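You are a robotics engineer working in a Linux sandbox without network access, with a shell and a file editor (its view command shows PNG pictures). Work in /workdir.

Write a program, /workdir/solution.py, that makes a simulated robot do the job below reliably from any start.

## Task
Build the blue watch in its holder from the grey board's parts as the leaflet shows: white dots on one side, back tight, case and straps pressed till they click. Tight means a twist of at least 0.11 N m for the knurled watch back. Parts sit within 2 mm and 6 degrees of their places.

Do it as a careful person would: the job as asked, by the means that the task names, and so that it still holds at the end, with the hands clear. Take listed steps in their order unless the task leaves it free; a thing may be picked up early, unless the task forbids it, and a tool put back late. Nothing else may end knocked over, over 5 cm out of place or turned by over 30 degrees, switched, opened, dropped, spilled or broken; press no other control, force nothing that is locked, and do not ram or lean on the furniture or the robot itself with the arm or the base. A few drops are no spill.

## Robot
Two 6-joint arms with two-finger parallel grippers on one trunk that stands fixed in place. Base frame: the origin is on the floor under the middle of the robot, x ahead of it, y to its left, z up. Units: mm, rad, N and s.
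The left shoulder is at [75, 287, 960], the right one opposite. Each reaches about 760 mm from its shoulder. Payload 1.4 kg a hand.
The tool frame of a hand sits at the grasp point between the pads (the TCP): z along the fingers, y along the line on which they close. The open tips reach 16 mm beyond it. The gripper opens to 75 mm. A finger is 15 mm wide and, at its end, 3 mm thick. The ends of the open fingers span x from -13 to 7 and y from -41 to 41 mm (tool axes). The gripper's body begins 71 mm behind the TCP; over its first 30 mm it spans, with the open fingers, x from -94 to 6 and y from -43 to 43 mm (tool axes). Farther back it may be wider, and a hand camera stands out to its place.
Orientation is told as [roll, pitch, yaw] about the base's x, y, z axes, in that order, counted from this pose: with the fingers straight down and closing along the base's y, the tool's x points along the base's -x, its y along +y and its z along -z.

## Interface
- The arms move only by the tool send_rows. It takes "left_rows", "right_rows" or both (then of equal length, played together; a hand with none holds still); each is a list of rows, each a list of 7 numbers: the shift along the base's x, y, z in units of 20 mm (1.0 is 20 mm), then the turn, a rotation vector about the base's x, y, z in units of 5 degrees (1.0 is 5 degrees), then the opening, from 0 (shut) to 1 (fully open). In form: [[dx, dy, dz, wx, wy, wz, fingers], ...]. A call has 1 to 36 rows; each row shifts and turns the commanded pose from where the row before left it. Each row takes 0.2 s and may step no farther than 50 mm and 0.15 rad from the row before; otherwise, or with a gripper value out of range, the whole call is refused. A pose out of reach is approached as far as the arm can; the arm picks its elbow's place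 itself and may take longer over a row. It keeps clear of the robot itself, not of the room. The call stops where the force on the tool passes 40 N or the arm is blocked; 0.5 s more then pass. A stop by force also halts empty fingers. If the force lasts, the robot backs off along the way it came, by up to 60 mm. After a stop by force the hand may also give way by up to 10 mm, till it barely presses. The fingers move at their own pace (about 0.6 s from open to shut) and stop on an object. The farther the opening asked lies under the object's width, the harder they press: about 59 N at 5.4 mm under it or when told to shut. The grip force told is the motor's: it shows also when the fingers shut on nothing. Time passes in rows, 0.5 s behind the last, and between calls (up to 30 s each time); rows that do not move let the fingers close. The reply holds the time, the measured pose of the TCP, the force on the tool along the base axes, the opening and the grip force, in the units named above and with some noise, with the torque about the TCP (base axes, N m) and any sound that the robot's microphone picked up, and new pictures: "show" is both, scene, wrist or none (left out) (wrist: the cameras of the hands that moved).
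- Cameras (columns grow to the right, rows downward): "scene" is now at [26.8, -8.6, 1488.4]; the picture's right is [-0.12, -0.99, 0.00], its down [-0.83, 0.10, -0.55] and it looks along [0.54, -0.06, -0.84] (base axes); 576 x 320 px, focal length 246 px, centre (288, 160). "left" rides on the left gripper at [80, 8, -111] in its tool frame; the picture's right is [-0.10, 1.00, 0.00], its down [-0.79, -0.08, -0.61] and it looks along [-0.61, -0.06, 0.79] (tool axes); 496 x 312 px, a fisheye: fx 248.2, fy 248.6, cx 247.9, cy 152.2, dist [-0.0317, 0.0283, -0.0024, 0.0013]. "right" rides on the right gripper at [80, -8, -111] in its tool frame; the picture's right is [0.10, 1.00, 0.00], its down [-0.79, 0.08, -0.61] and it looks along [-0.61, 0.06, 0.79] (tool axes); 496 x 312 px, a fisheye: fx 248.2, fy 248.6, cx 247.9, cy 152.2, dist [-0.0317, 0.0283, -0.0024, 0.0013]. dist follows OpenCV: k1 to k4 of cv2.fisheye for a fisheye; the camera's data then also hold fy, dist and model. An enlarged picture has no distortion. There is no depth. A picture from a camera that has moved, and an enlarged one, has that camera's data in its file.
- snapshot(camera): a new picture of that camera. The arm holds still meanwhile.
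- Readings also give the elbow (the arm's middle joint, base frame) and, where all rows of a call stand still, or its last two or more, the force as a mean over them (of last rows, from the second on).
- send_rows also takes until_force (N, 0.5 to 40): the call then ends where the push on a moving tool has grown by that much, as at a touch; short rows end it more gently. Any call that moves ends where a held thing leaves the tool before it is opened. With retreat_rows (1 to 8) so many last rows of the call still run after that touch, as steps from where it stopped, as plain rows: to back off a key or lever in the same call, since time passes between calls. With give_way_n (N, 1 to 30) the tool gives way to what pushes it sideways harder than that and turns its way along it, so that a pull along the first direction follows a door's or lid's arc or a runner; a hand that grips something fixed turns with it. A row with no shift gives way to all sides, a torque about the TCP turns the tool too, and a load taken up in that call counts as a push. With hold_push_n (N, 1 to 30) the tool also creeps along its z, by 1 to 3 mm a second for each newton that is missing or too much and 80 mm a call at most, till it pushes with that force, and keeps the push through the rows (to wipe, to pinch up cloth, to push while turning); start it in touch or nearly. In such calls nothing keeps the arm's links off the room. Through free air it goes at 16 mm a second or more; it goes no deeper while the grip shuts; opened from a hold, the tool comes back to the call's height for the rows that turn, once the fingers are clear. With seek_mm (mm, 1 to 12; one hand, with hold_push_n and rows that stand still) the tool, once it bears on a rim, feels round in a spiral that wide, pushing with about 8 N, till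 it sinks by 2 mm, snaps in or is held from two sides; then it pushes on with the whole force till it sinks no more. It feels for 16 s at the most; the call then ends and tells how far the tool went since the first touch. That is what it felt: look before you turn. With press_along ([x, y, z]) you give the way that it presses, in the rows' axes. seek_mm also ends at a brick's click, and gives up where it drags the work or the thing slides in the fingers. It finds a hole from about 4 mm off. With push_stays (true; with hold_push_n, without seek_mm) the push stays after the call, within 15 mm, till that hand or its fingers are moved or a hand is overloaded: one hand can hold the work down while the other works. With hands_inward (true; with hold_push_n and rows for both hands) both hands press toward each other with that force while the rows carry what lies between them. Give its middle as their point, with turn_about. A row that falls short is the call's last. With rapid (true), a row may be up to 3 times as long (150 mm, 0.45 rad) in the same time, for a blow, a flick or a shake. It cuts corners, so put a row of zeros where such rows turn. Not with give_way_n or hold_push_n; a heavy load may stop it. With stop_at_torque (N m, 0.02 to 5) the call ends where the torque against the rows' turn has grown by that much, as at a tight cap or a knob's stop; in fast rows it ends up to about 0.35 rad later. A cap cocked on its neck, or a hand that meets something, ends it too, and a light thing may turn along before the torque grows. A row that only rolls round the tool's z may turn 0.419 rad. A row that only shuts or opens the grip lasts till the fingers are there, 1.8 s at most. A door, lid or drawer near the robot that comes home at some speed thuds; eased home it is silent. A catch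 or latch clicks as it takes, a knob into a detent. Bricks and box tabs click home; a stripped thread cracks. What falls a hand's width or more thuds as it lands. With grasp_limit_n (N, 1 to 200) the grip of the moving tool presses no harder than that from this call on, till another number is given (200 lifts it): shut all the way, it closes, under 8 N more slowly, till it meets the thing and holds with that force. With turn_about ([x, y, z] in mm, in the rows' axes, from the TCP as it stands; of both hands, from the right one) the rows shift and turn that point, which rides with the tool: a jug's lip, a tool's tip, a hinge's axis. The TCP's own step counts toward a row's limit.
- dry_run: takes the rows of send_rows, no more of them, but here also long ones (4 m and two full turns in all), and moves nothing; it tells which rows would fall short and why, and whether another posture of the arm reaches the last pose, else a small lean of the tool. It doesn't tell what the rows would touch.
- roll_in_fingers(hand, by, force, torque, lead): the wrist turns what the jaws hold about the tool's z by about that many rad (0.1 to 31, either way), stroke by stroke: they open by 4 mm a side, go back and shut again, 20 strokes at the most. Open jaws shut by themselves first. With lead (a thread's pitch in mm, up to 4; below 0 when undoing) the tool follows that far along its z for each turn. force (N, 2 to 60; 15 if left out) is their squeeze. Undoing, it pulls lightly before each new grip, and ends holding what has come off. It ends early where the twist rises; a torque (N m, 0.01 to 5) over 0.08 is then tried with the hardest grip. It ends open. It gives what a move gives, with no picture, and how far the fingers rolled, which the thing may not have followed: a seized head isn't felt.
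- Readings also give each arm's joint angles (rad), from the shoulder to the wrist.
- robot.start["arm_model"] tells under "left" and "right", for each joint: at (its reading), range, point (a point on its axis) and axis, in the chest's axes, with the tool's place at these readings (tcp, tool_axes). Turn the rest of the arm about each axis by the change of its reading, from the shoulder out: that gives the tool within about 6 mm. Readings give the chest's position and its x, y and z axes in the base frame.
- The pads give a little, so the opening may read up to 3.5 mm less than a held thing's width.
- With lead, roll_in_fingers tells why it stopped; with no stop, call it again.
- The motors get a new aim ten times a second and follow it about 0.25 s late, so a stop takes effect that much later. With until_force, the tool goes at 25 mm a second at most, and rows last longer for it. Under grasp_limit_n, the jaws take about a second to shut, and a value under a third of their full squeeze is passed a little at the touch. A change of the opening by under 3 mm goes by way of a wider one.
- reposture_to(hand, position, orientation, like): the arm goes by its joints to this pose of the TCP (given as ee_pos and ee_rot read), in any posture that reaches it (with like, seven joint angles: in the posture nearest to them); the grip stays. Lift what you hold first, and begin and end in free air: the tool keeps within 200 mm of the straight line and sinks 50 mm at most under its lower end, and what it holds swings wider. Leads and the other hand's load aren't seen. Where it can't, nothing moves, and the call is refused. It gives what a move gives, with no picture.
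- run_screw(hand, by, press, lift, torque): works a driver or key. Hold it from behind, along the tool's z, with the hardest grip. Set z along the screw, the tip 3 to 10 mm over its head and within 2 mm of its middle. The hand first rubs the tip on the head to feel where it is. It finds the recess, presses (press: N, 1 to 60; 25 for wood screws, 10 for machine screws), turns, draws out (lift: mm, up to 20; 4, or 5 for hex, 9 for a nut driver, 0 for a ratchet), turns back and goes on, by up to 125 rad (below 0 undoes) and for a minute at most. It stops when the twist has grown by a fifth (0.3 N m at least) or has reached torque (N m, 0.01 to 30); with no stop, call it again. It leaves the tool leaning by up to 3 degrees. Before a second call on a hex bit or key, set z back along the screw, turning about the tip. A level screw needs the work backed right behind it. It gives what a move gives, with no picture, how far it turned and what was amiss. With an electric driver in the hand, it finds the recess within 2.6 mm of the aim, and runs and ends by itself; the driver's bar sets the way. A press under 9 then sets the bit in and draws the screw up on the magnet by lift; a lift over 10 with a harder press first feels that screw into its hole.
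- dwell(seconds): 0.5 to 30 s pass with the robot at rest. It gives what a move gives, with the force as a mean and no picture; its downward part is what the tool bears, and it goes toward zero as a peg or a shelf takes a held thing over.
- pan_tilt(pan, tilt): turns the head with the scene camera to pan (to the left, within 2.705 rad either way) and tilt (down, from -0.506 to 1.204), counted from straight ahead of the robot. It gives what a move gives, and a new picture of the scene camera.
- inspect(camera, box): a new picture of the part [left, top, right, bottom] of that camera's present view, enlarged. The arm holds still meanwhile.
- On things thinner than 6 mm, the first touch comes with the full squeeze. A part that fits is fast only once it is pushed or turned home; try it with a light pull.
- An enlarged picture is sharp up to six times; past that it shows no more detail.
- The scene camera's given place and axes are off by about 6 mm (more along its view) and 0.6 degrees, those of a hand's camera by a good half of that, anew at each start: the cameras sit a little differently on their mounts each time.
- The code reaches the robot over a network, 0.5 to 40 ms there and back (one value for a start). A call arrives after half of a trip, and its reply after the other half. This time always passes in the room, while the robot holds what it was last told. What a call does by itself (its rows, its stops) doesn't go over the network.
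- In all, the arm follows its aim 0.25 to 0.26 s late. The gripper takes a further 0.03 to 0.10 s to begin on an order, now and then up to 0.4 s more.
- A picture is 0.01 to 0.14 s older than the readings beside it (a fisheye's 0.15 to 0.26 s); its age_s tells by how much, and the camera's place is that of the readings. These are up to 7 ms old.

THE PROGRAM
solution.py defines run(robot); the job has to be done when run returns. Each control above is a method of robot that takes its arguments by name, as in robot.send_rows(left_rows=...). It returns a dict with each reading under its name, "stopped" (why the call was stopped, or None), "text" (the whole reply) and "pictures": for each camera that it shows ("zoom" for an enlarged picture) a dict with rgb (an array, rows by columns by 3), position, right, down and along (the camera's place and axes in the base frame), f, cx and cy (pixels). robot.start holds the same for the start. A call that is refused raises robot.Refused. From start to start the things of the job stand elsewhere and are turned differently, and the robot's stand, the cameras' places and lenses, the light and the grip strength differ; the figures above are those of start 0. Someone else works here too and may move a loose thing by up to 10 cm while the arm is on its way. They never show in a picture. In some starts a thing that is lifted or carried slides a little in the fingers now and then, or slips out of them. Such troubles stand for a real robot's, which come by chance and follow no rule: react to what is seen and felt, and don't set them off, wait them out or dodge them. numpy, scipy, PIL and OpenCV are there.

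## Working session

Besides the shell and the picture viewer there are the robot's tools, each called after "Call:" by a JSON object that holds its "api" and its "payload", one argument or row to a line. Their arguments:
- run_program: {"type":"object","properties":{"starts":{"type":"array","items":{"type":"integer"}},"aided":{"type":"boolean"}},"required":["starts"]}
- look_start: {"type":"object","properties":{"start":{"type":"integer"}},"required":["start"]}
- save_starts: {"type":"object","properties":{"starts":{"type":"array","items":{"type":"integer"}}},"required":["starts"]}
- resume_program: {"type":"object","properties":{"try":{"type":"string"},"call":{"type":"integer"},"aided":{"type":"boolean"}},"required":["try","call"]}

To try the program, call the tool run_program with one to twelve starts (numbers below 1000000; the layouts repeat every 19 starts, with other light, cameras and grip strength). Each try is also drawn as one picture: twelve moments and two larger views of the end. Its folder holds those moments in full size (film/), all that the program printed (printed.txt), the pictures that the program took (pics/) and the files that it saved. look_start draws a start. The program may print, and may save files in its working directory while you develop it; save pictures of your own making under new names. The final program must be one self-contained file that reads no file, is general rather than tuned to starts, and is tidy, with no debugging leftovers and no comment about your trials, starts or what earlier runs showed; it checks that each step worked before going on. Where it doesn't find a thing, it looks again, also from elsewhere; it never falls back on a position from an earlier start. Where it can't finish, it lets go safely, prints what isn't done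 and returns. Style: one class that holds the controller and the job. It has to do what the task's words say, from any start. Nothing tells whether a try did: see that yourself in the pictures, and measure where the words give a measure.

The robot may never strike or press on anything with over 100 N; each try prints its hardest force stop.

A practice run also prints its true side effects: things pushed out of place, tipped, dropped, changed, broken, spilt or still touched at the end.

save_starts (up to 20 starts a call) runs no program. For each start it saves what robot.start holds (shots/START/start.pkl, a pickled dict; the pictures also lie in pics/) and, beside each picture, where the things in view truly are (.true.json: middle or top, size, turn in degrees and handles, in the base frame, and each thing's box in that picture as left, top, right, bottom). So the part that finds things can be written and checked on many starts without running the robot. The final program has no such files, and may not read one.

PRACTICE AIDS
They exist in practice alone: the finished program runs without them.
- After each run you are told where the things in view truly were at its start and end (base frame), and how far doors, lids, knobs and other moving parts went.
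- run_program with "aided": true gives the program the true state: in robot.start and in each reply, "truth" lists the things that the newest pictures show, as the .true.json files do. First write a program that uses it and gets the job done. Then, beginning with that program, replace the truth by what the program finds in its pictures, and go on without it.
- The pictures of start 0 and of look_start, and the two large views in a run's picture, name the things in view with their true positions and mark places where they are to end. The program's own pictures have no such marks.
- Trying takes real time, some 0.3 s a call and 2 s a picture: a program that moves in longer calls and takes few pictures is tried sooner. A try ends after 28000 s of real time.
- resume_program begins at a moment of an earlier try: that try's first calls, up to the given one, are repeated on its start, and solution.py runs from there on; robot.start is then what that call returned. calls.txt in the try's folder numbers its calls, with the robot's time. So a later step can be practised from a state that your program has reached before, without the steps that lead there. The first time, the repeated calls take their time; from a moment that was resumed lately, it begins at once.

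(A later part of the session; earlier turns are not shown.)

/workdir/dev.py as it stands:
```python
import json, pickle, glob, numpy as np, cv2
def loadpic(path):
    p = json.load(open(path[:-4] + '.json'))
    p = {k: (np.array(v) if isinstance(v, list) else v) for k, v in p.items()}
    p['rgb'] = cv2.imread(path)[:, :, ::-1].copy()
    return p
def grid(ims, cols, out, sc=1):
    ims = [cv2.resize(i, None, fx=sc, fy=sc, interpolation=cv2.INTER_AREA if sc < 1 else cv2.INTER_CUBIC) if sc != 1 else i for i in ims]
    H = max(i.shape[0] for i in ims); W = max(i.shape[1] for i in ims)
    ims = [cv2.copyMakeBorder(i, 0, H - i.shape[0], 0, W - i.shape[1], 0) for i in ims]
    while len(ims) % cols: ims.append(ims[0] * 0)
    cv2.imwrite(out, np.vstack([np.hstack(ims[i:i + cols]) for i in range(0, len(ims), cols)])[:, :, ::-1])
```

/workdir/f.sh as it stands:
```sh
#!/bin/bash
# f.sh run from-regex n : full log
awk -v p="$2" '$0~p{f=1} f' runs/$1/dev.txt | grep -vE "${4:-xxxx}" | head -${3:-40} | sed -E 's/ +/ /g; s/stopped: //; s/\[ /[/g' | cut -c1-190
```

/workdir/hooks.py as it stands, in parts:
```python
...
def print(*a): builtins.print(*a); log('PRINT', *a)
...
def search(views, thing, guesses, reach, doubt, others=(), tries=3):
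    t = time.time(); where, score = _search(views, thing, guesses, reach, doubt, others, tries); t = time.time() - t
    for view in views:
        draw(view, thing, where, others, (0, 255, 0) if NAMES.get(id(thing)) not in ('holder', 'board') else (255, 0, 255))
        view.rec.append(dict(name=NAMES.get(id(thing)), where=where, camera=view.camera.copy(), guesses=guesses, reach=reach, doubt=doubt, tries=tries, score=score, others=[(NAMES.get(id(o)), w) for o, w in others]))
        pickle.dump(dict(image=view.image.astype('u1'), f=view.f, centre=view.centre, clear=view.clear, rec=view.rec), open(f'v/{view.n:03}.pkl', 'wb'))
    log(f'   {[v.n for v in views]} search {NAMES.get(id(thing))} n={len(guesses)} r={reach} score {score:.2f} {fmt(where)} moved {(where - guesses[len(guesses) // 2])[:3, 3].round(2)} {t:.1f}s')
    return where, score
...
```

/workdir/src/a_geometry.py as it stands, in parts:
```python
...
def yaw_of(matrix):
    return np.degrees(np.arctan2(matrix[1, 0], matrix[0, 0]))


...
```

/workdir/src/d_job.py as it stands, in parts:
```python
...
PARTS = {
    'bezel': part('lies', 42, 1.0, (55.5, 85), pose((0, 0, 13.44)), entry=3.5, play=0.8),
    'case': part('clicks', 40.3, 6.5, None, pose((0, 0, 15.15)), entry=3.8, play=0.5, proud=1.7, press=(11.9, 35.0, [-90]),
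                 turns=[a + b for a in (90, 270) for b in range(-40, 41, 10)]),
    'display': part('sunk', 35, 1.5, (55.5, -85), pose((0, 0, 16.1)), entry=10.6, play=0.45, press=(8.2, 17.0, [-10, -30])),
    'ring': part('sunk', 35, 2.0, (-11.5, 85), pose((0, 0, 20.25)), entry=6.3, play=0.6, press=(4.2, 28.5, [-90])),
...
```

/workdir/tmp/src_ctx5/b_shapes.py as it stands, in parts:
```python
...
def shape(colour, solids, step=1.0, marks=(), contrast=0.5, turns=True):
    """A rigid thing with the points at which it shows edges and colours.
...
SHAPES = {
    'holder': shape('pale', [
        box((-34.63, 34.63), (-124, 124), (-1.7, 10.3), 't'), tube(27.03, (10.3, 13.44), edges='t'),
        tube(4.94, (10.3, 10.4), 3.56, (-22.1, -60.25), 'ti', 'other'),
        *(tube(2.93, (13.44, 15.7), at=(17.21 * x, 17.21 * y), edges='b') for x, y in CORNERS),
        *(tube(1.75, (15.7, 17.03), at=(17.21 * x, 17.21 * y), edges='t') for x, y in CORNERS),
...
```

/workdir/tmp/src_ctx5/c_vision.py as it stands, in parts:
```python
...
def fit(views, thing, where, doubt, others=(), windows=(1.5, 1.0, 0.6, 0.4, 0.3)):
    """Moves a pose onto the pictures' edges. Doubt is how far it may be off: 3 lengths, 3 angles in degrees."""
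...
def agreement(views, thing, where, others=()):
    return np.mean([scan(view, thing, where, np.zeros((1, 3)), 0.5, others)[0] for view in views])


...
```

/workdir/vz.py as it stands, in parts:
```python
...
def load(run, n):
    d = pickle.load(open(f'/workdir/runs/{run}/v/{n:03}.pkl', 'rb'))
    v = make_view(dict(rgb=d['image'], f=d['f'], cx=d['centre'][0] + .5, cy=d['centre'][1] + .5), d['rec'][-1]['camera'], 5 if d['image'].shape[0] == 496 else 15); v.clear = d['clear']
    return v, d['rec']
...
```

View /tmp/m.png

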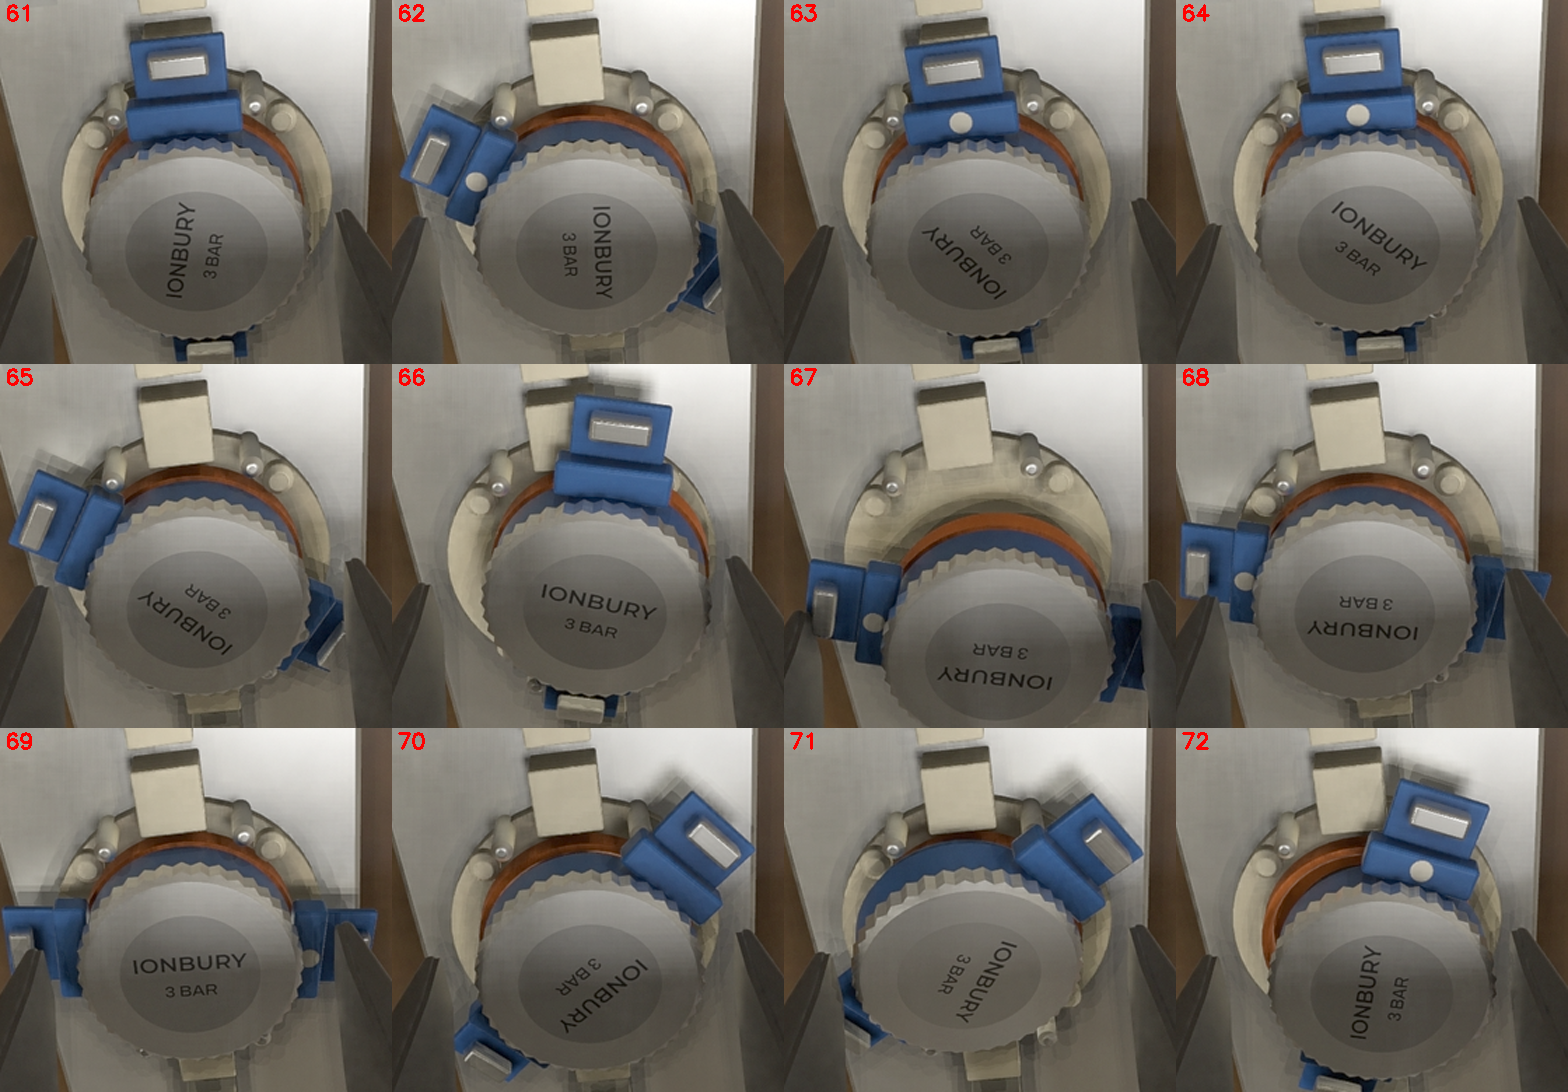

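```bash
cd /workdir && ./f.sh 035_start1 '^screw' 45 'search|  fingers' | cut -c1-230; ./f.sh 037_start0 'drop_in back' 50 '  fingers|search holder' | cut -c1-170
```

```text
screw @call 1450 t=1973.7
 seen case [-0.15 -0.98 -0.01] rpy[0. 0. 0.5]
 settle True in 17: miss [-0.24 0.1 -0.11 -0.06 0.31 -0.22] F -0.4
 call 1477 roll_in_fingers t=2030.5 None {'fingers rolled': '3.002', 'strokes': '3'} [1.3, -0.1, 0.0]
 seen case [0.11 -0.85 -0. ] rpy[-0. 0. -0.5]
 settle True in 7: miss [0. 0.03 -0.8 0.36 -0.22 0.08] F 0.1
 call 1489 roll_in_fingers t=2083.1 None {'fingers rolled': '3.002', 'strokes': '4'} [-1.2, -0.5, -0.5]
 seen case [0.01 -0.83 -0. ] rpy[-0. -0. -0.8]
 settle True in 6: miss [0.48 0.29 0.53 0.21 -0.26 0.26] F 0.5
 call 1499 roll_in_fingers t=2134.5 None {'fingers rolled': '3.002', 'strokes': '4'} [-0.3, 0.7, -1.1]
 seen case [-0.02 -0.85 0. ] rpy[-0. -0. -0.8]
 settle True in 11: miss [0.53 0.1 0.63 0.19 -0.07 0.18] F 0.0
 call 1513 roll_in_fingers t=2174.9 the twist at the wrist rose to the torque asked for {'fingers rolled': '1.047', 'strokes': '2'} [-0.7, 0.8, 0.4]
 seen case [-0.25 -0.75 -0.03] rpy[0. 0. 0.3]
 settle True in 4: miss [-0.17 -0.37 -0.76 -0.29 0.02 0.09] F 0.1
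 call 1521 roll_in_fingers t=2196.1 the twist at the wrist rose to the torque asked for {'fingers rolled': '0.017', 'strokes': '2'} [0.3, 0.0, 0.0]
 plan left inf
 plan right 1.4
take right buckle strap @call 1525 t=2208.0
 plan right 1.4
 plan right 1.4
 settle True in 5: miss [-0.53 -0.73 0.91 0.45 0.19 0.22] F -0.9
 settle True in 2: miss [-0.13 -0.3 -0.09 0.21 0.55 -0.08] F 0.1
 held [-31.84 0. 20.06] rpy[175.2 -0.5 -90. ] w 18.0 53.0 tool [445.79 -203.15 860.9 ] rpy[-0.6 -4.7 91.3] true (1541, [447.0, -196.0, 846.0], -89.0, 2)
put_down @call 1541 t=2235.5
 release [340.11 98.29 784.86] rpy[0.1 -1.4 0. ] F 3.1
 moved in release [3.2 0.7 0.7 0.2 -0.8 0.5]
 plan left 0.0
take left buckle strap @call 1561 t=2270.5
 plan left 0.0
 plan left 0.0
 settle True in 1: miss [0.25 -0.49 -1.74 -0.41 -0.35 -0.08] F -0.3
 settle True in 2: miss [-0.92 0.38 0.6 -0.07 0.26 0.38] F 0.9
 held [3.28 0. 16.21] rpy[179.9 -0.1 89.6] w 18.6 53.2 tool [344.97 91.57 859.91] rpy[0. 0.2 -89.8] true (1578, [348.0, 65.0, 846.0], -89.0, 1)
drop_in buckle strap @call 1578 t=2299.8
 seen [-0.55 -1.32 23.73 1.2 -1.55 -0.49] case [-0.2 -1.3 0.12] rpy[0. -0. 0.8]
 settle True in 3: miss [0.63 -0.07 0.61 -0.56 -0.36 -0.07] F 0.9
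 seen [0.71 1.82 6.71 0.24 0.61 0.8 ] case [-0.21 -1.54 0.16] rpy[0. -0. 0.3]
 settle False in 12: miss [0.29 -0. 1.23 0.93 -1.02 -0.43] F -0.5
 seen [0.48 0.22 5.83 -0.87 0.4 0.32] case [-0.45 -1.55 0.14] rpy[0. -0. 0.2]
 settle True in 2: miss [-0.05 -0.16 1.08 1. -0.42 -0.72] F -0.6
 seen [0.66 0.29 6.64 -0.69 0.17 1.42] case [-0.82 -1.58 0.16] rpy[-0. -0. -0.5]
 settle True in 8: miss [0.15 0.15 -0.15 0.9 -0.6 -1.07] F 1.0
 seen [-0.26 -1.02 7.22 -1.18 0.76 1.34] case [-0.79 -1.53 0.15] rpy[-0. 0. -0.9]
 settle True in 3: miss [0.11 -0.21 0.55 0.71 -0.91 0.48] F -0.3
drop_in back @call 460 t=769.0 real 764
 [55] search back n=1 r=2.5 score 1.68 [468.72 169.22 826.15] rpy[0.2 1.5 -0.1] moved [0.03 -0.15 0.51] 0.0s
 seen [-2.95 -2.41 19.23 0.16 1.48 -0.46] case [-0.26 -0.58 0.01] rpy[0. 0. 0.3]
 settle True in 11: miss [-0.24 -0.39 1.06 -0.48 0.13 0.07] F -1.5
 [56] search back n=1 r=2.5 score 1.62 [471.53 172.58 809.8 ] rpy[0.3 0.1 0.3] moved [-0.02 -0.04 0.04] 0.0s
 seen [0.04 0.6 2.85 0.34 0.06 0.28] case [-0.44 -0.23 0.03] rpy[-0. -0. -0.1]
 settle True in 4: miss [-0.09 -0.23 -0.15 -0.02 0.48 -1.99] F -1.1
 [57] search back n=1 r=2.5 score 1.63 [471.4 172.74 812.27] rpy[-0.1 -0.6 1.9] moved [0.03 0.09 0.09] 0.1s
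 seen [0.01 1.49 5.33 -0.13 -0.59 0.55] case [-0.53 -0.96 0.03] rpy[0. -0. 1.3]
 settle True in 12: miss [0.14 0.23 -0.61 0.11 -0.27 1.56] F -0.5
 [58] search back n=1 r=2.5 score 1.60 [471.78 171.83 812.11] rpy[-0.2 0.4 0.1] moved [-0.03 -0.11 -0.18] 0.0s
 seen [0.1 1.36 5.14 -0.18 0.4 0.42] case [-0.24 -1.74 0.05] rpy[0. 0. -0.4]
 settle True in 10: miss [-0.22 0.16 0.76 0.59 -0.33 -1.11] F -0.1
 [59] search back n=1 r=2.5 score 1.60 [471.72 170.04 810.76] rpy[-0.6 0.5 0.7] moved [-0. -0.09 -0.11] 0.0s
 seen [0.11 -0.66 3.86 -0.65 0.45 0.45] case [-0.31 -1.5 -0.02] rpy[0. -0. 0.2]
 settle False in 12: miss [0.16 0.44 0.53 0.41 0.35 -4.55] F -0.9
 [60] search back n=1 r=2.5 score 1.61 [472.32 170.04 811.21] rpy[-0.7 -0.7 4.8] moved [0.03 0.02 0.03] 0.0s
 seen [0.77 -0.51 4.27 -0.65 -0.72 4.08] case [-0.38 -1.67 0.03] rpy[0. 0. 0.7]
 settle False in 12: miss [0.91 -0.23 -0.37 -0.26 -0.21 -0.35] F -1.4
 [61] search back n=1 r=2.5 score 1.59 [470.06 171.44 812.23] rpy[0.7 0.6 1.1] moved [-0.04 0.17 0.25] 0.1s
 seen [-1.24 1.52 5.29 0.7 0.57 1.31] case [-0.62 -2.3 0.03] rpy[0. -0. -0.3]
 settle True in 8: miss [-0.1 -0.1 0.51 -0.33 -0.48 0.41] F -0.2
 [62] search back n=1 r=2.5 score 1.60 [471.47 170.75 811.81] rpy[0.3 0.7 -0.5] moved [-0.05 -0.1 -0.13] 0.0s
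 seen [0.03 1.21 4.88 0.28 0.69 -0.41] case [-0.48 -2.66 0.02] rpy[0. -0. -0.2]
 settle True in 6: miss [0.31 -0.01 0.53 0.04 -0.8 -0.51] F 1.9
 [63] search back n=1 r=2.5 score 1.61 [470.95 169.36 811.54] rpy[-0.3 0.6 0.5] moved [0.03 -0.11 -0.14] 0.1s
 seen [-1.13 -0.21 4.63 -0.32 0.57 1.08] case [0.15 -2.65 0. ] rpy[0. 0. -0.7]
 settle True in 3: miss [0.14 -0.09 0.58 0.31 -0.59 -0.17] F -0.2
 [64] search back n=1 r=2.5 score 1.60 [471.74 169.29 811.42] rpy[-0.4 0.6 -0.4] moved [-0.01 -0.07 -0.12] 0.1s
 seen [-1.1 -0.31 4.51 -0.4 0.65 1.03] case [0.91 -2.62 -0. ] rpy[0. 0. -1.5]
 settle True in 6: miss [-0.04 0.2 0.79 0.34 -0.52 -0.28] F 0.3
 [65] search back n=1 r=2.5 score 1.60 [472.61 169.26 811.3 ] rpy[-0.5 0.5 -1.4] moved [0. -0.05 -0.08] 0.1s
 seen [-0.64 -0.42 4.39 -0.51 0.47 -0.16] case [1.32 -2.53 -0.01] rpy[0. 0. -1.3]
 settle True in 11: miss [0.22 0.02 0.9 0.32 0.56 -2.8 ] F -0.1
 [66] search back n=1 r=2.5 score 1.62 [473.06 169.24 811.68] rpy[-0.2 -0.6 1.6] moved [0.03 0.08 0.13] 0.1s
 seen [-0.43 -0.29 4.75 -0.25 -0.56 3.39] case [1.56 -2.68 0.01] rpy[0. -0. -1.8]
 release [473.06 169.24 811.68] rpy[-0.2 -0.6 1.6] F -0.1
 moved in release [-0.1 -0.1 0.1 -0. -0.1 0.3]
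examine back 5 @call 572 t=875.9 real 986
 seen case [1.4 -2.47 -0.01] rpy[-0. 0. -1.8]
 seen case [1.08 -1.92 -0.03] rpy[-0. -0. -2.7]
 [67, 68] search back n=2 r=1.5 score 1.69 [472.01 173.32 807.85] rpy[-0.2 -0.2 -2.6] moved [-0.99 3.02 -0.14] 0.2s
 [67, 68] search back n=27 r=8 score 1.69 [472. 173.35 807.88] rpy[-0.2 -0.2 -2.6] moved [-1.01 3.05 -4.01] 3.4s
 RESULT False [-1. 3. 1. -0.2 -0.2 0. ] true (585, [460.0, 161.0, 811.0], 153.0, 0)
 plan left 0.0
take left back @call 585 t=893.2 real 1008
 plan left 0.0
 [69] search back n=7 r=25 score 1.73 [472.47 173.94 808.75] rpy[0.3 0.7 -2.8] moved [0.45 0.62 0.9 ] 0.8s
 plan left 0.0
 [70] search back n=3 r=8 score 1.68 [472.51 174.21 806.82] rpy[0.2 0.8 -2.8] moved [0.04 0.27 -1.02] 0.6s
```

```bash
cd /workdir && python3 - <<'E'
import pickle, numpy as np, cv2
ims=[]
for n in (53,54,55,56,57,58,61,66):
    d=pickle.load(open(f'runs/037_start0/v/{n:03}.pkl','rb')); im=d['image']
    im=np.clip(255*(im/255.)**.7,0,255).astype('u1')
    c=im[90:370,110:390].copy(); c=cv2.resize(c,None,fx=1.4,fy=1.4,interpolation=cv2.INTER_CUBIC); cv2.putText(c,str(n),(5,20),0,.7,(255,0,0),2); ims.append(c)
m=np.vstack([np.hstack(ims[i:i+4]) for i in range(0,8,4)]); cv2.imwrite('/tmp/m.png',m[:,:,::-1])
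E
cat devv.py vz.py | head -70
```

```text
"""dev helpers for the real program's vision"""
import os; os.environ['OMP_NUM_THREADS'] = '1'; os.environ['OPENBLAS_NUM_THREADS'] = '1'
import pickle, json, glob, time, sys
exec(''.join(open(f'/workdir/src/{n}.py').read() for n in ('a_geometry', 'b_shapes', 'c_vision')))
from dev import grid
np.set_printoptions(suppress=True, linewidth=200, precision=2)
def overlay(view, items, im=None, others=(), col=(0, 255, 0), gamma=.8):
    if im is None: im = np.clip(255 * (view.image / 255.)**gamma, 0, 255).astype('u1')
    for thing, where in items:
        e = thing.edges[unhidden(view, thing, where, thing.edges[:, :3], others)]
        uv = project(view, apply(inv(view.camera) @ where, e[:, :3]))
        for u in uv[in_picture(view, uv)]: cv2.circle(im, tuple(np.round(u * 16).astype(int)), 6, col, -1, cv2.LINE_AA, 4)
    return im
TN = {'holder': 'watch holder', 'board': 'watch kit board', 'leaflet': 'watch leaflet', 'bezel': 'orange bezel', 'case': 'blue watch case', 'display': 'round display board',
      'ring': 'yellow retaining ring', 'back': 'knurled watch back', 'buckle strap': 'buckle strap', 'holed strap': 'holed strap'}
"""usage: vz.py run n [x0 y0 x1 y1 scale] : raw (gamma) and overlay side by side"""
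from devv import *
def load(run, n):
    d = pickle.load(open(f'/workdir/runs/{run}/v/{n:03}.pkl', 'rb'))
    v = make_view(dict(rgb=d['image'], f=d['f'], cx=d['centre'][0] + .5, cy=d['centre'][1] + .5), d['rec'][-1]['camera'], 5 if d['image'].shape[0] == 496 else 15); v.clear = d['clear']
    return v, d['rec']
def big(view, items, box, sc, gamma=.55, others=()):
    x0, y0, x1, y1 = box
    im = np.clip(255 * (view.image / 255.)**gamma, 0, 255).astype('u1')[y0:y1, x0:x1]
    im = cv2.resize(im, None, fx=sc, fy=sc, interpolation=cv2.INTER_CUBIC)
    for k, (thing, where) in enumerate(items):
        e = thing.edges[unhidden(view, thing, where, thing.edges[:, :3], [o for j, o in enumerate(items) if j != k] + list(others))]
        uv = project(view, apply(inv(view.camera) @ where, e[:, :3]))
        for u in uv[in_picture(view, uv)]: cv2.circle(im, tuple(np.round(((u - (x0, y0) + .5) * sc - .5) * 16).astype(int)), 10, [(0, 255, 0), (255, 0, 255), (0, 255, 255), (255, 255, 0)][k % 4], -1, cv2.LINE_AA, 4)
    return im
if __name__ == '__main__':
    run, n = sys.argv[1], int(sys.argv[2]); a = sys.argv[3:]
    v, rec = load(run, n)
    box = [int(x) for x in a[:4]] if a else [0, 0, v.image.shape[1], v.image.shape[0]]; sc = float(a[4]) if a else 1.4
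    last = {r['name']: (SHAPES[r['name']], v.camera @ inv(r['camera']) @ r['where']) for r in rec}
    cv2.imwrite('/tmp/m.png', np.hstack([big(v, [], box, sc), big(v, list(last.values()), box, sc)])[:, :, ::-1])
```

View /tmp/m.png

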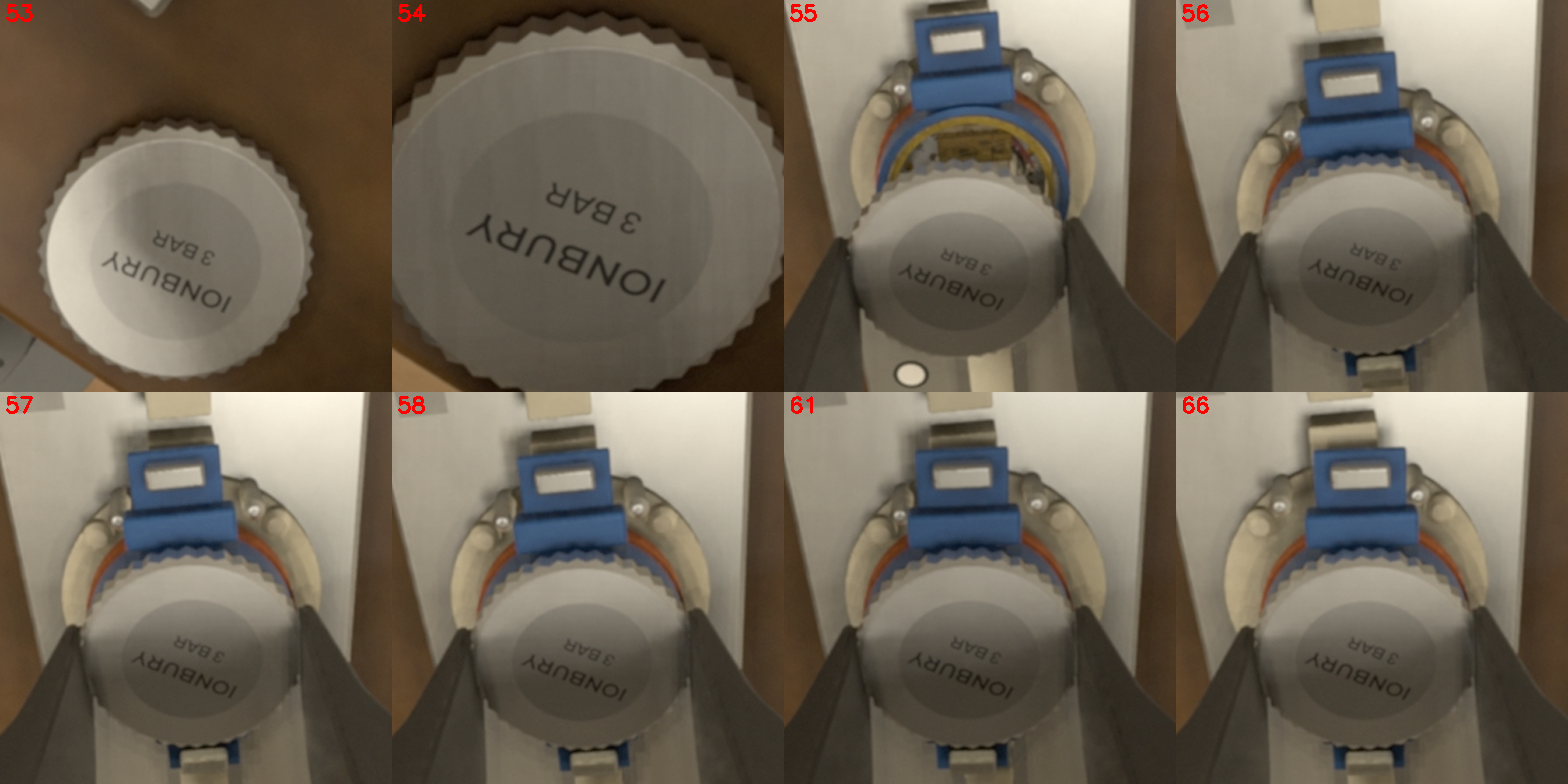

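```bash
cd /workdir && ls -t x*.py | head -3; cat x7.py x8.py | head -70; tail -32 runs/035_start1/dev.txt | cut -c1-200; grep -c . runs/036_start2/dev.txt
```

```text
x8.py
x7.py
x0.py

def run(robot):
    b = WatchBuilder(Spy(robot)); b.build()
    tool = b.seat('back') @ pose((0, 0, 3.4), -90) @ DOWN @ pose((0, 0, -16))
    for tq in (.15, .2, .25, .3, .4, .55, .8):
        b.openings['left'] = 53.; b.travel('left', raised(tool, 6)); b.see_watch('back', 12); b.settle('left', tool, .6, .8, .8); log('TORQUE', tq, TRUTH.get(TN['back']), TRUTH.get(TN['case']), TRUTH.get(TN['holder']))
        b.call('roll_in_fingers', hand='left', by=1.0, force=15, torque=tq, lead=PITCH); log(b.reply['text'][:600])
        if 'heard' in b.reply or not b.reply['stopped']: break
    b.rise('left', CARRY_HEIGHT); shot(b, 'end', radius=130); log('END', TRUTH.get(TN['back']), TRUTH.get(TN['case']), TRUTH.get(TN['holder']))

def run(robot):
    b = WatchBuilder(Spy(robot)); b.survey(); b.calibrate('right'); b.spot_on_rests(); h = 'right'
    for turn, along, tips in ((-90, 0, 5.3), (-90, 9, 5.3), (90, -10, 5.3), (0, 0, 5.3), (45, 0, 5.3), (-90, 0, 6.8)):
        PARTS['display'].tips = tips; tool = grasp('display', along, turn, 0); b.openings[h] = 42.
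        b.travel(h, raised(b.places['display'] @ tool, 12)); b.see(h, 'display', 14); b.settle(h, raised(b.places['display'] @ tool, 4), 1, 1.5); b.see(h, 'display', 5)
        b.settle(h, b.places['display'] @ tool, .8, .5); before = inv(b.places['display']) @ b.tool(h) @ pose((.6, 0, 16)) @ DOWN
        b.set_fingers(h, 0.); b.send(h, [np.zeros(6)] * 2); w = b.reply[h + '_width']; shot(b, 'grip', h, b.places['display'][:3, 3], 32)
        log('PROBE', turn, along, tips, 'width', w, fmt(before), TRUTH.get(TN['display']))
        b.set_fingers(h, 42.)
right_ee_rot: [0.014, -0.206, -0.693]
right_wrist_force: [0.1, 0.0, 0.0]
right_mean force: [-0.26, 0.2, 0.04]
right_ft_torque: [0.01, -0.01, -0.01]
right_width: 28.5
right_grasp_force: 0.1
right_joint angles: [-0.939, -0.031, 
   [250] search holder n=3 r=12 score 2.19 [405.82 154.55 781.82] rpy[ 0.1 -0.2  0.3] moved [-0.23 -0.28 -0.1 ] 1.0s
  seen  case [-0.07 -0.08  0.01] rpy[ 0.  -0.  -0.4]
  settle True in 13: miss [-0.11  0.23  0.15 -0.6  -0.2  -0.09] F 0.4
TORQUE 0.4 (1886, [410.0, 160.0, 810.0], 47.0, 0) (1886, [410.0, 160.0, 803.0], -91.0, 0) (1886, [410.0, 160.0, 793.0], -90.0, 0)
  call 1887 roll_in_fingers t=2835.9 stopped: None {'fingers rolled': '0.995', 'strokes': '2'} [1.1, -0.3, 0.1]
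t: 2835.9
left_ee_pos: [416.7, 163.5, 820.2]
left_ee_rot: [-0.066, 0.002, -1.538]
left_wrist_force: [1.1, -0.3, 0.1]
left_mean force: [0.53, 0.04, 0.17]
left_ft_torque: [0.0, 0.01, 0.01]
left_width: 75.0
left_grasp_force: 0.0
left_joint angles: [0.456, 0.681, 0.0, 1.56, 0.96, 1.541, -1.084]
left_elbow: [227.4, 216.2, 1166.5]
right_ee_pos: [218.9, -516.9, 979.8]
right_ee_rot: [0.014, -0.206, -0.693]
right_wrist_force: [-0.4, -1.0, 0.8]
right_mean force: [0.04, -0.29, -0.09]
right_ft_torque: [-0.02, 0.01, 0.03]
right_width: 28.5
right_grasp_force: 0.1
right_joint angles: [-0.939, -0.031, 0.0, 1.
   [251] shot end
END (1890, [410.0, 160.0, 810.0], 47.0, 0) (1890, [410.0, 160.0, 803.0], -90.0, 0) (1890, [410.0, 160.0, 793.0], -90.0, 0)
41
```

```bash
cd /workdir && grep -E "^TORQUE|roll_in" runs/035_start1/dev.txt | tail -12 | cut -c1-220; cat runs/035_start1/printed.txt | tail -8 | cut -c1-600; cat t13.py | head -40
```

```text
  call 1513 roll_in_fingers t=2174.9 stopped: the twist at the wrist rose to the torque asked for {'fingers rolled': '1.047', 'strokes': '2'} [-0.7, 0.8, 0.4]
  call 1521 roll_in_fingers t=2196.1 stopped: the twist at the wrist rose to the torque asked for {'fingers rolled': '0.017', 'strokes': '2'} [0.3, 0.0, 0.0]
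TORQUE 0.15 (1804, [410.0, 159.0, 810.0], 46.0, 0) (1804, [410.0, 159.0, 803.0], -91.0, 0) (1804, [410.0, 160.0, 793.0], -90.0, 0)
  call 1805 roll_in_fingers t=2633.2 stopped: the twist at the wrist rose to the torque asked for {'fingers rolled': '0.157', 'strokes': '2'} [-0.9, -0.6, -0.2]
TORQUE 0.2 (1822, [410.0, 160.0, 810.0], 48.0, 0) (1822, [410.0, 160.0, 803.0], -90.0, 0) (1822, [410.0, 160.0, 793.0], -90.0, 0)
  call 1823 roll_in_fingers t=2672.6 stopped: the twist at the wrist rose to the torque asked for {'fingers rolled': '0.157', 'strokes': '2'} [-1.8, 0.6, -0.3]
TORQUE 0.25 (1833, [410.0, 160.0, 810.0], 48.0, 0) (1833, [410.0, 160.0, 803.0], -89.0, 0) (1833, [410.0, 160.0, 793.0], -90.0, 0)
  call 1834 roll_in_fingers t=2705.2 stopped: the twist at the wrist rose to the torque asked for {'fingers rolled': '0.209', 'strokes': '2'} [-1.1, 0.2, -0.7]
TORQUE 0.3 (1866, [410.0, 160.0, 810.0], 48.0, 0) (1866, [410.0, 160.0, 803.0], -89.0, 0) (1866, [410.0, 160.0, 793.0], -90.0, 0)
  call 1867 roll_in_fingers t=2794.6 stopped: the twist at the wrist rose to the torque asked for {'fingers rolled': '0.838', 'strokes': '4'} [-1.6, -0.1, -0.6]
TORQUE 0.4 (1886, [410.0, 160.0, 810.0], 47.0, 0) (1886, [410.0, 160.0, 803.0], -91.0, 0) (1886, [410.0, 160.0, 793.0], -90.0, 0)
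  call 1887 roll_in_fingers t=2835.9 stopped: None {'fingers rolled': '0.995', 'strokes': '2'} [1.1, -0.3, 0.1]
Looking again, since the display does not go home.
Looking again, since the display does not go home.
Looking again, since the display does not go home.
The watch is built.
from vz import *
exec(open('src/d_job.py').read())
def layout(st):
    T={}
    for f in glob.glob(f'shots/{st}/pics/*.true.json'):
        d=json.load(open(f))
        for t in (d if isinstance(d,list) else d['things']): T[t['name']]=t
    h=[(460,160),(410,160),(410,160),(460,160),(410,210),(460,110),(410,60),(460,110),(460,210),(460,110),(410,110),(460,160),(460,10),(460,160),(410,210),(410,60),None,None,None][st]
    if TN['holder'] not in T: T[TN['holder']]=dict(centre=[*h,793],yaw=-90)
    T.setdefault(TN['leaflet'],dict(centre=np.add(T[TN['holder']]['centre'],(185,110,120)),yaw=-90))
    return T
def builder(st,err=0):
    T=layout(st); b=WatchBuilder.__new__(WatchBuilder); b.errors={h:np.r_[err*np.random.randn(3)*4,err*np.random.randn(3)*.04] for h in HANDS}; b.built=[]; b.held=None; b.case_shift=np.eye(4)
    P=lambda n,z: pose((*T[TN[n]]['centre'][:2],z),T[TN[n]]['yaw']+90)
    b.places={'holder':P('holder',781.7),'board':P('board',780),'leaflet':P('leaflet',781)@pose((-92,0,0),0,-55)}
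    b.edge=b.places['holder'][0,3]-90
    for n,s in PARTS.items():
        if s.home is not None: b.places[n]=b.places['board']@s.home
    if TN['case'] in T: b.places['case']=P('case',max(T[TN['case']]['centre'][2]-6,780))
    return b
def info(b,hand,tool):
    q,sp=inverse(hand,tool,b.errors[hand]); r=Rotation.from_matrix((tool@DOWN)[:3,:3]).as_euler('xyz',degrees=True)
    return f'{hand[0].upper()}(y{r[2]:.0f} l{r[1]:.0f} s{sp:.0f})'
if __name__=='__main__':
  for st in map(int,sys.argv[1:]):
    b=builder(st); out=[]
    for n in PARTS:
        if n not in b.places: out.append(n+' unseen'); b.built.append(n); continue
        s=n[:4]+':'
        for k in range(3):
            t,c=b.plan('left',n)
            if c<DIRECT: break
            tr,cr=b.plan('right',n)
            if c<cr+8: break
            s+=info(b,'right',b.places[n]@tr)+f'{cr:.0f}'
            if cr==np.inf: break
            hp=inv(tr); b.places.pop(n); spots,cost=b.relays(n); tools=spots@tr
            sp=spots[(cost+b.strain('right',tools)+b.crowding(n,tools)).argmin()]; b.places[n]=sp; s+=f'>{sp[0,3]-b.edge:.0f},{sp[1,3]-b.places["holder"][1,3]:.0f}>'
        t,c=b.plan('left',n); s+=info(b,'left',b.places[n]@t)+f'{c:.0f}'; out.append(s); b.places.pop(n); b.built.append(n)
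    print(st,' '.join(out),flush=True)
```

```bash
cd /workdir && nproc && free -g | head -2
cat > t14.py <<'E'
from vz import *
exec(open('src/d_job.py').read())
import re
run=sys.argv[1]; lo,hi=int(sys.argv[2]),int(sys.argv[3])
for n in range(lo,hi):
    try: v,rec=load(run,n)
    except Exception: continue
    r=rec[0]
    if r['name']!='holder' or r['reach']==40 or v.image.shape[0]!=496: continue
    names=[o[0] for o in r['others']]
    if 'case' not in names: continue
    H=r['guesses'][len(r['guesses'])//2]; v.camera=H@inv(r['where'])@r['camera']
    oth=dict(r['others'])
    held=[q for q in rec[1:] if q['name']!='holder' and len(q['guesses'])==1 and q['reach']==2.5]
    if held: oth[held[-1]['name']]=held[-1]['where']
    strap=any('strap' in k for k in oth)
    sh,out=('closed case',('case','back')) if strap else ('case',('case',))
    others=[(SHAPES[k],w) for k,w in oth.items() if k not in out]
    seat=H@PARTS['case'].seat
    t=time.time(); w,s=search([v],SHAPES[sh],[seat],2,(.7,.7,.2,.15,.15,1),others,1); t=time.time()-t
    w0=fit([v],SHAPES[sh],seat,(.7,.7,.2,.15,.15,1),others)
    d=inv(seat)@w; d0=inv(seat)@w0
    print(n,sh,names[-1],'H' if held else '-',d[:2,3].round(2),round(yaw_of(d),1),round(s,2),'| fit',d0[:2,3].round(2),round(yaw_of(d0),1),round(agreement([v],SHAPES[sh],w0,others),2),f'{t:.2f}')
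E
python3 t14.py 037_start16 1 140
```

```text
2
               total        used        free      shared  buff/cache   available
Mem:               3           0           3           0           0           3
33 case case H [-0.35 -1.4 ] 0.6 0.62 | fit [-0.63  0.17] 0.3 0.49 0.20
34 case case H [-1.51 -1.73] -0.7 1.12 | fit [ 0.41 -0.27] 0.2 0.86 0.19
35 case case H [-2.34 -2.43] -0.6 1.18 | fit [ 0.16 -0.21] -0.3 0.83 0.16
36 case case H [-1.52 -1.85] -0.0 1.06 | fit [ 0.46 -0.37] 1.3 0.97 0.16
37 case case - [ 0.93 -0.46] 0.5 1.92 | fit [ 0.87 -0.44] 0.5 1.92 0.21
38 case case - [ 0.07 -0.68] 0.6 1.81 | fit [ 0.07 -0.66] 0.6 1.81 0.14
39 case case - [ 0.1 -0.7] 0.5 1.81 | fit [ 0.1  -0.67] 0.5 1.81 0.16
40 case case - [ 0.13 -0.69] 0.5 1.82 | fit [ 0.13 -0.66] 0.5 1.82 0.18
63 case display H [ 0.27 -0.07] 0.2 1.55 | fit [ 0.27 -0.07] 0.2 1.55 0.20
64 case display H [-0.32  0.2 ] -0.0 1.36 | fit [-0.33  0.13] -0.1 1.36 0.19
65 case display H [-0.32  0.14] 0.0 1.35 | fit [-0.31  0.11] 0.0 1.35 0.19
66 case display - [-0.38 -0.08] -0.1 1.85 | fit [-0.34 -0.09] -0.1 1.85 0.28
67 case display - [-0.44 -0.2 ] 0.1 1.7 | fit [-0.44 -0.2 ] 0.1 1.7 0.22
73 case ring H [-0.38  0.07] -0.2 1.37 | fit [-0.38  0.04] -0.1 1.37 0.20
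74 case ring H [-0.35  0.15] -0.0 1.38 | fit [-0.35  0.08] -0.0 1.38 0.20
75 case ring H [-0.33  0.32] -0.1 1.3 | fit [-0.33  0.23] -0.1 1.3 0.19
76 case ring H [-0.29  0.53] -0.2 1.38 | fit [-0.3   0.43] -0.2 1.38 0.18
77 case ring - [-0.3  0.3] -0.1 1.85 | fit [-0.27  0.29] -0.1 1.85 0.28
78 case ring - [-0.36  0.25] 0.1 1.71 | fit [-0.36  0.24] 0.1 1.71 0.21
84 case back H [-0.43  0.28] 0.0 1.64 | fit [-0.43  0.27] 0.1 1.64 0.21
85 case back H [-0.34  0.3 ] 0.1 1.72 | fit [-0.33  0.29] 0.1 1.72 0.22
86 case back H [-0.43 -0.3 ] 0.1 1.74 | fit [-0.42 -0.29] 0.1 1.74 0.20
87 case back H [-0.41 -0.28] 0.1 1.77 | fit [-0.4  -0.27] 0.1 1.77 0.13
88 case back H [-0.39 -0.21] 0.1 1.7 | fit [-0.38 -0.2 ] 0.1 1.7 0.13
89 case back H [-0.12 -0.83] 0.7 1.61 | fit [-0.1 -0.8] 0.7 1.61 0.14
90 case back H [-0.18 -0.83] 0.8 1.71 | fit [-0.16 -0.8 ] 0.9 1.71 0.14
91 case back H [-0.11 -2.05] 1.3 1.72 | fit [-0.3   0.32] 1.0 1.11 0.16
92 case back - [-0.13  0.16] 0.1 1.62 | fit [-0.1   0.14] 0.0 1.62 0.21
93 case back - [-0.28  0.16] 0.1 1.34 | fit [-0.27  0.16] 0.2 1.35 0.19
94 case back - [-0.2  0.1] 0.1 1.38 | fit [-0.19  0.1 ] 0.2 1.38 0.19
95 case back - [-0.3  -0.46] -0.3 1.22 | fit [-0.3  -0.44] -0.3 1.22 0.19
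96 case back - [0.08 0.47] -1.0 1.41 | fit [0.07 0.46] -1.0 1.4 0.18
97 case back - [-0.12  0.55] -0.5 1.37 | fit [-0.12  0.54] -0.5 1.37 0.14
98 case back - [-0.02  0.11] 0.6 1.38 | fit [-0.02  0.11] 0.6 1.38 0.13
104 closed case buckle strap H [-0.12  0.77] -0.6 0.85 | fit [-0.13  0.74] -0.6 0.85 0.16
105 closed case buckle strap H [-0.09  0.75] -0.6 0.79 | fit [-0.09  0.72] -0.6 0.79 0.16
106 closed case buckle strap H [-0.07  0.75] -0.5 0.85 | fit [-0.07  0.71] -0.5 0.85 0.16
107 closed case buckle strap - [-0.12  0.81] -1.0 0.74 | fit [-0.12  0.8 ] -1.0 0.74 0.19
108 closed case buckle strap - [-0.17  0.02] -0.4 0.89 | fit [-0.17  0.02] -0.4 0.89 0.15
109 closed case buckle strap - [-0.28  0.15] -0.5 0.91 | fit [-0.27  0.15] -0.5 0.91 0.15
110 closed case buckle strap - [-0.06  0.59] -0.4 0.91 | fit [-0.06  0.58] -0.4 0.91 0.26
116 closed case holed strap H [-0.29 -0.38] -0.0 0.8 | fit [-0.2  -0.35] -0.0 0.78 0.24
117 closed case holed strap H [-0.3  -1.68] 0.0 0.69 | fit [-0.03  0.15] 0.0 0.1 0.25
118 closed case holed strap H [-2.14  2.31] 0.0 0.31 | fit [ 0.11 -0.6 ] -0.0 0.05 0.24
119 closed case holed strap H [-0.34 -1.68] -0.0 0.6 | fit [-0.3  -1.52] -0.0 0.61 0.24
120 closed case holed strap H [-0.38 -1.67] -0.0 0.65 | fit [-0.34 -1.5 ] 0.0 0.65 0.24
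121 closed case holed strap H [ 0.02 -1.47] 0.0 0.56 | fit [-0.01 -1.22] 0.0 0.53 0.25
122 closed case holed strap H [-0.01 -2.44] 0.0 0.55 | fit [-0.02 -0.2 ] -0.0 -0.03 0.24
123 closed case holed strap H [ 0.11 -2.37] -0.0 0.49 | fit [ 0.01 -0.52] 0.0 0.07 0.24
124 closed case holed strap H [-0.6 -2.8] -0.0 0.53 | fit [-0.18 -0.17] -0.0 0.08 0.24
125 closed case holed strap H [-0.7  -2.87] 0.0 0.54 | fit [-0.18 -0.13] -0.0 0.05 0.24
126 closed case holed strap H [-0.48 -2.  ] -0.0 0.53 | fit [-0.23  0.25] 0.0 0.04 0.23
127 closed case holed strap H [-0.42 -2.3 ] 0.0 0.54 | fit [-0.35 -2.06] 0.0 0.52 0.24
128 closed case holed strap H [-0.09 -1.77] 0.0 0.49 | fit [-0.3  -1.45] -0.0 0.47 0.24
129 closed case holed strap H [-0.21 -2.1 ] 0.0 0.5 | fit [-0.04  0.32] 0.0 0.1 0.24
130 closed case holed strap - [-0.04 -0.83] -0.5 0.72 | fit [-0.06 -0.8 ] -0.5 0.72 0.27
131 closed case holed strap - [ 0.13 -1.04] -0.5 0.66 | fit [ 0.13 -0.97] -0.5 0.66 0.26
132 closed case holed strap - [ 0.3  -1.04] -0.1 0.69 | fit [-0.04 -0.46] 0.0 0.53 0.23
133 closed case holed strap - [-0.34 -1.96] -0.0 0.43 | fit [ 0.03 -0.23] 0.0 0.05 0.24
```

```bash
cd /workdir && python3 t14.py 037_start4 52 81; python3 t14.py 037_start0 48 69
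```

```text
55 case back H [0.14 0.18] 0.1 1.74 | fit [0.15 0.18] 0.1 1.74 0.25
56 case back H [0.1  0.26] -0.0 1.72 | fit [0.1  0.24] -0.0 1.72 0.19
57 case back H [-0.34  0.34] -0.1 1.65 | fit [-0.33  0.33] -0.1 1.65 0.22
58 case back H [-0.11  0.09] -0.1 1.72 | fit [-0.11  0.09] -0.1 1.72 0.22
59 case back - [-0.05  0.15] -0.1 1.64 | fit [-0.05  0.15] -0.1 1.64 0.28
60 case back - [-0.14  0.09] -0.1 1.49 | fit [-0.14  0.09] -0.1 1.49 0.23
61 case back - [-0.14  0.04] -0.1 1.42 | fit [-0.14  0.04] -0.1 1.42 0.22
62 case back - [1.22 0.55] -0.1 0.18 | fit [0.17 0.52] -0.2 0.17 0.23
63 case back - [-0.04 -0.43] 0.9 1.26 | fit [-0.03 -0.42] 0.9 1.26 0.22
64 case back - [-0.03  0.65] -0.4 1.38 | fit [-0.03  0.63] -0.4 1.38 0.23
65 case back - [-1.92  0.49] -0.0 0.19 | fit [0.   0.42] -0.5 0.14 0.22
66 case back - [1.16 0.46] -0.1 0.37 | fit [-0.2   0.37] -0.8 0.36 0.22
67 case back - [-1.64  0.47] 0.2 0.04 | fit [0.33 0.46] -0.3 0.02 0.21
68 case back - [1.25 0.38] -0.1 0.23 | fit [0.19 0.36] -0.4 0.13 0.22
69 case back - [-1.75  0.54] -0.0 0.16 | fit [0.22 0.55] -0.3 0.05 0.22
70 case back - [0.62 0.44] 0.8 0.2 | fit [0.26 0.41] 0.0 0.2 0.23
71 case back - [-1.8  0.4] 0.0 0.28 | fit [0.41 0.41] 0.3 0.23 0.22
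72 case back - [0.06 0.41] -0.2 0.19 | fit [0.06 0.4 ] -0.2 0.19 0.23
79 case back - [2.3  0.04] 1.0 0.74 | fit [-0.29 -0.09] -1.1 0.66 0.30
80 case back - [ 1.1  -2.64] -0.1 0.34 | fit [0.08 0.53] 0.3 0.22 0.21
48 case ring - [-0.25 -0.33] -0.1 1.86 | fit [-0.23 -0.33] -0.1 1.86 0.27
49 case ring - [-0.28 -0.39] 0.2 1.63 | fit [-0.28 -0.39] 0.2 1.63 0.21
55 case back H [-0.26 -0.58] 0.3 1.6 | fit [-0.26 -0.57] 0.3 1.6 0.21
56 case back H [-0.44 -0.23] -0.1 1.56 | fit [-0.44 -0.21] -0.1 1.56 0.22
57 case back H [-0.57 -0.99] 1.2 1.51 | fit [0.18 0.36] 0.2 0.82 0.20
58 case back H [-0.25 -1.77] -0.5 1.52 | fit [-0.22 -0.33] -0.4 1.08 0.22
59 case back H [-0.34  0.2 ] 0.2 1.05 | fit [-0.3   0.17] 0.3 1.05 0.21
60 case back H [-0.24  0.18] 0.5 1.03 | fit [-0.15  0.15] 0.5 1.01 0.21
61 case back H [-0.67 -2.31] -0.4 1.38 | fit [-0.2  0.1] 0.1 0.79 0.20
62 case back H [ 1.28 -2.71] -0.4 1.27 | fit [-0.2   0.19] -0.5 0.84 0.21
63 case back H [0.16 0.1 ] 0.3 0.95 | fit [0.16 0.1 ] 0.3 0.95 0.20
64 case back H [1.05 0.12] -0.0 0.89 | fit [0.02 0.53] 0.0 0.83 0.21
65 case back H [1.91 0.16] 0.6 0.8 | fit [0.13 0.45] -0.2 0.79 0.21
66 case back H [ 1.75 -0.74] -0.4 0.93 | fit [0.08 0.59] -0.5 0.82 0.22
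67 case back - [0.1 1.1] -0.8 1.28 | fit [0.1  1.04] -0.8 1.28 0.27
68 case back - [0.03 1.23] -0.6 1.18 | fit [0.02 1.19] -0.7 1.18 0.22
```

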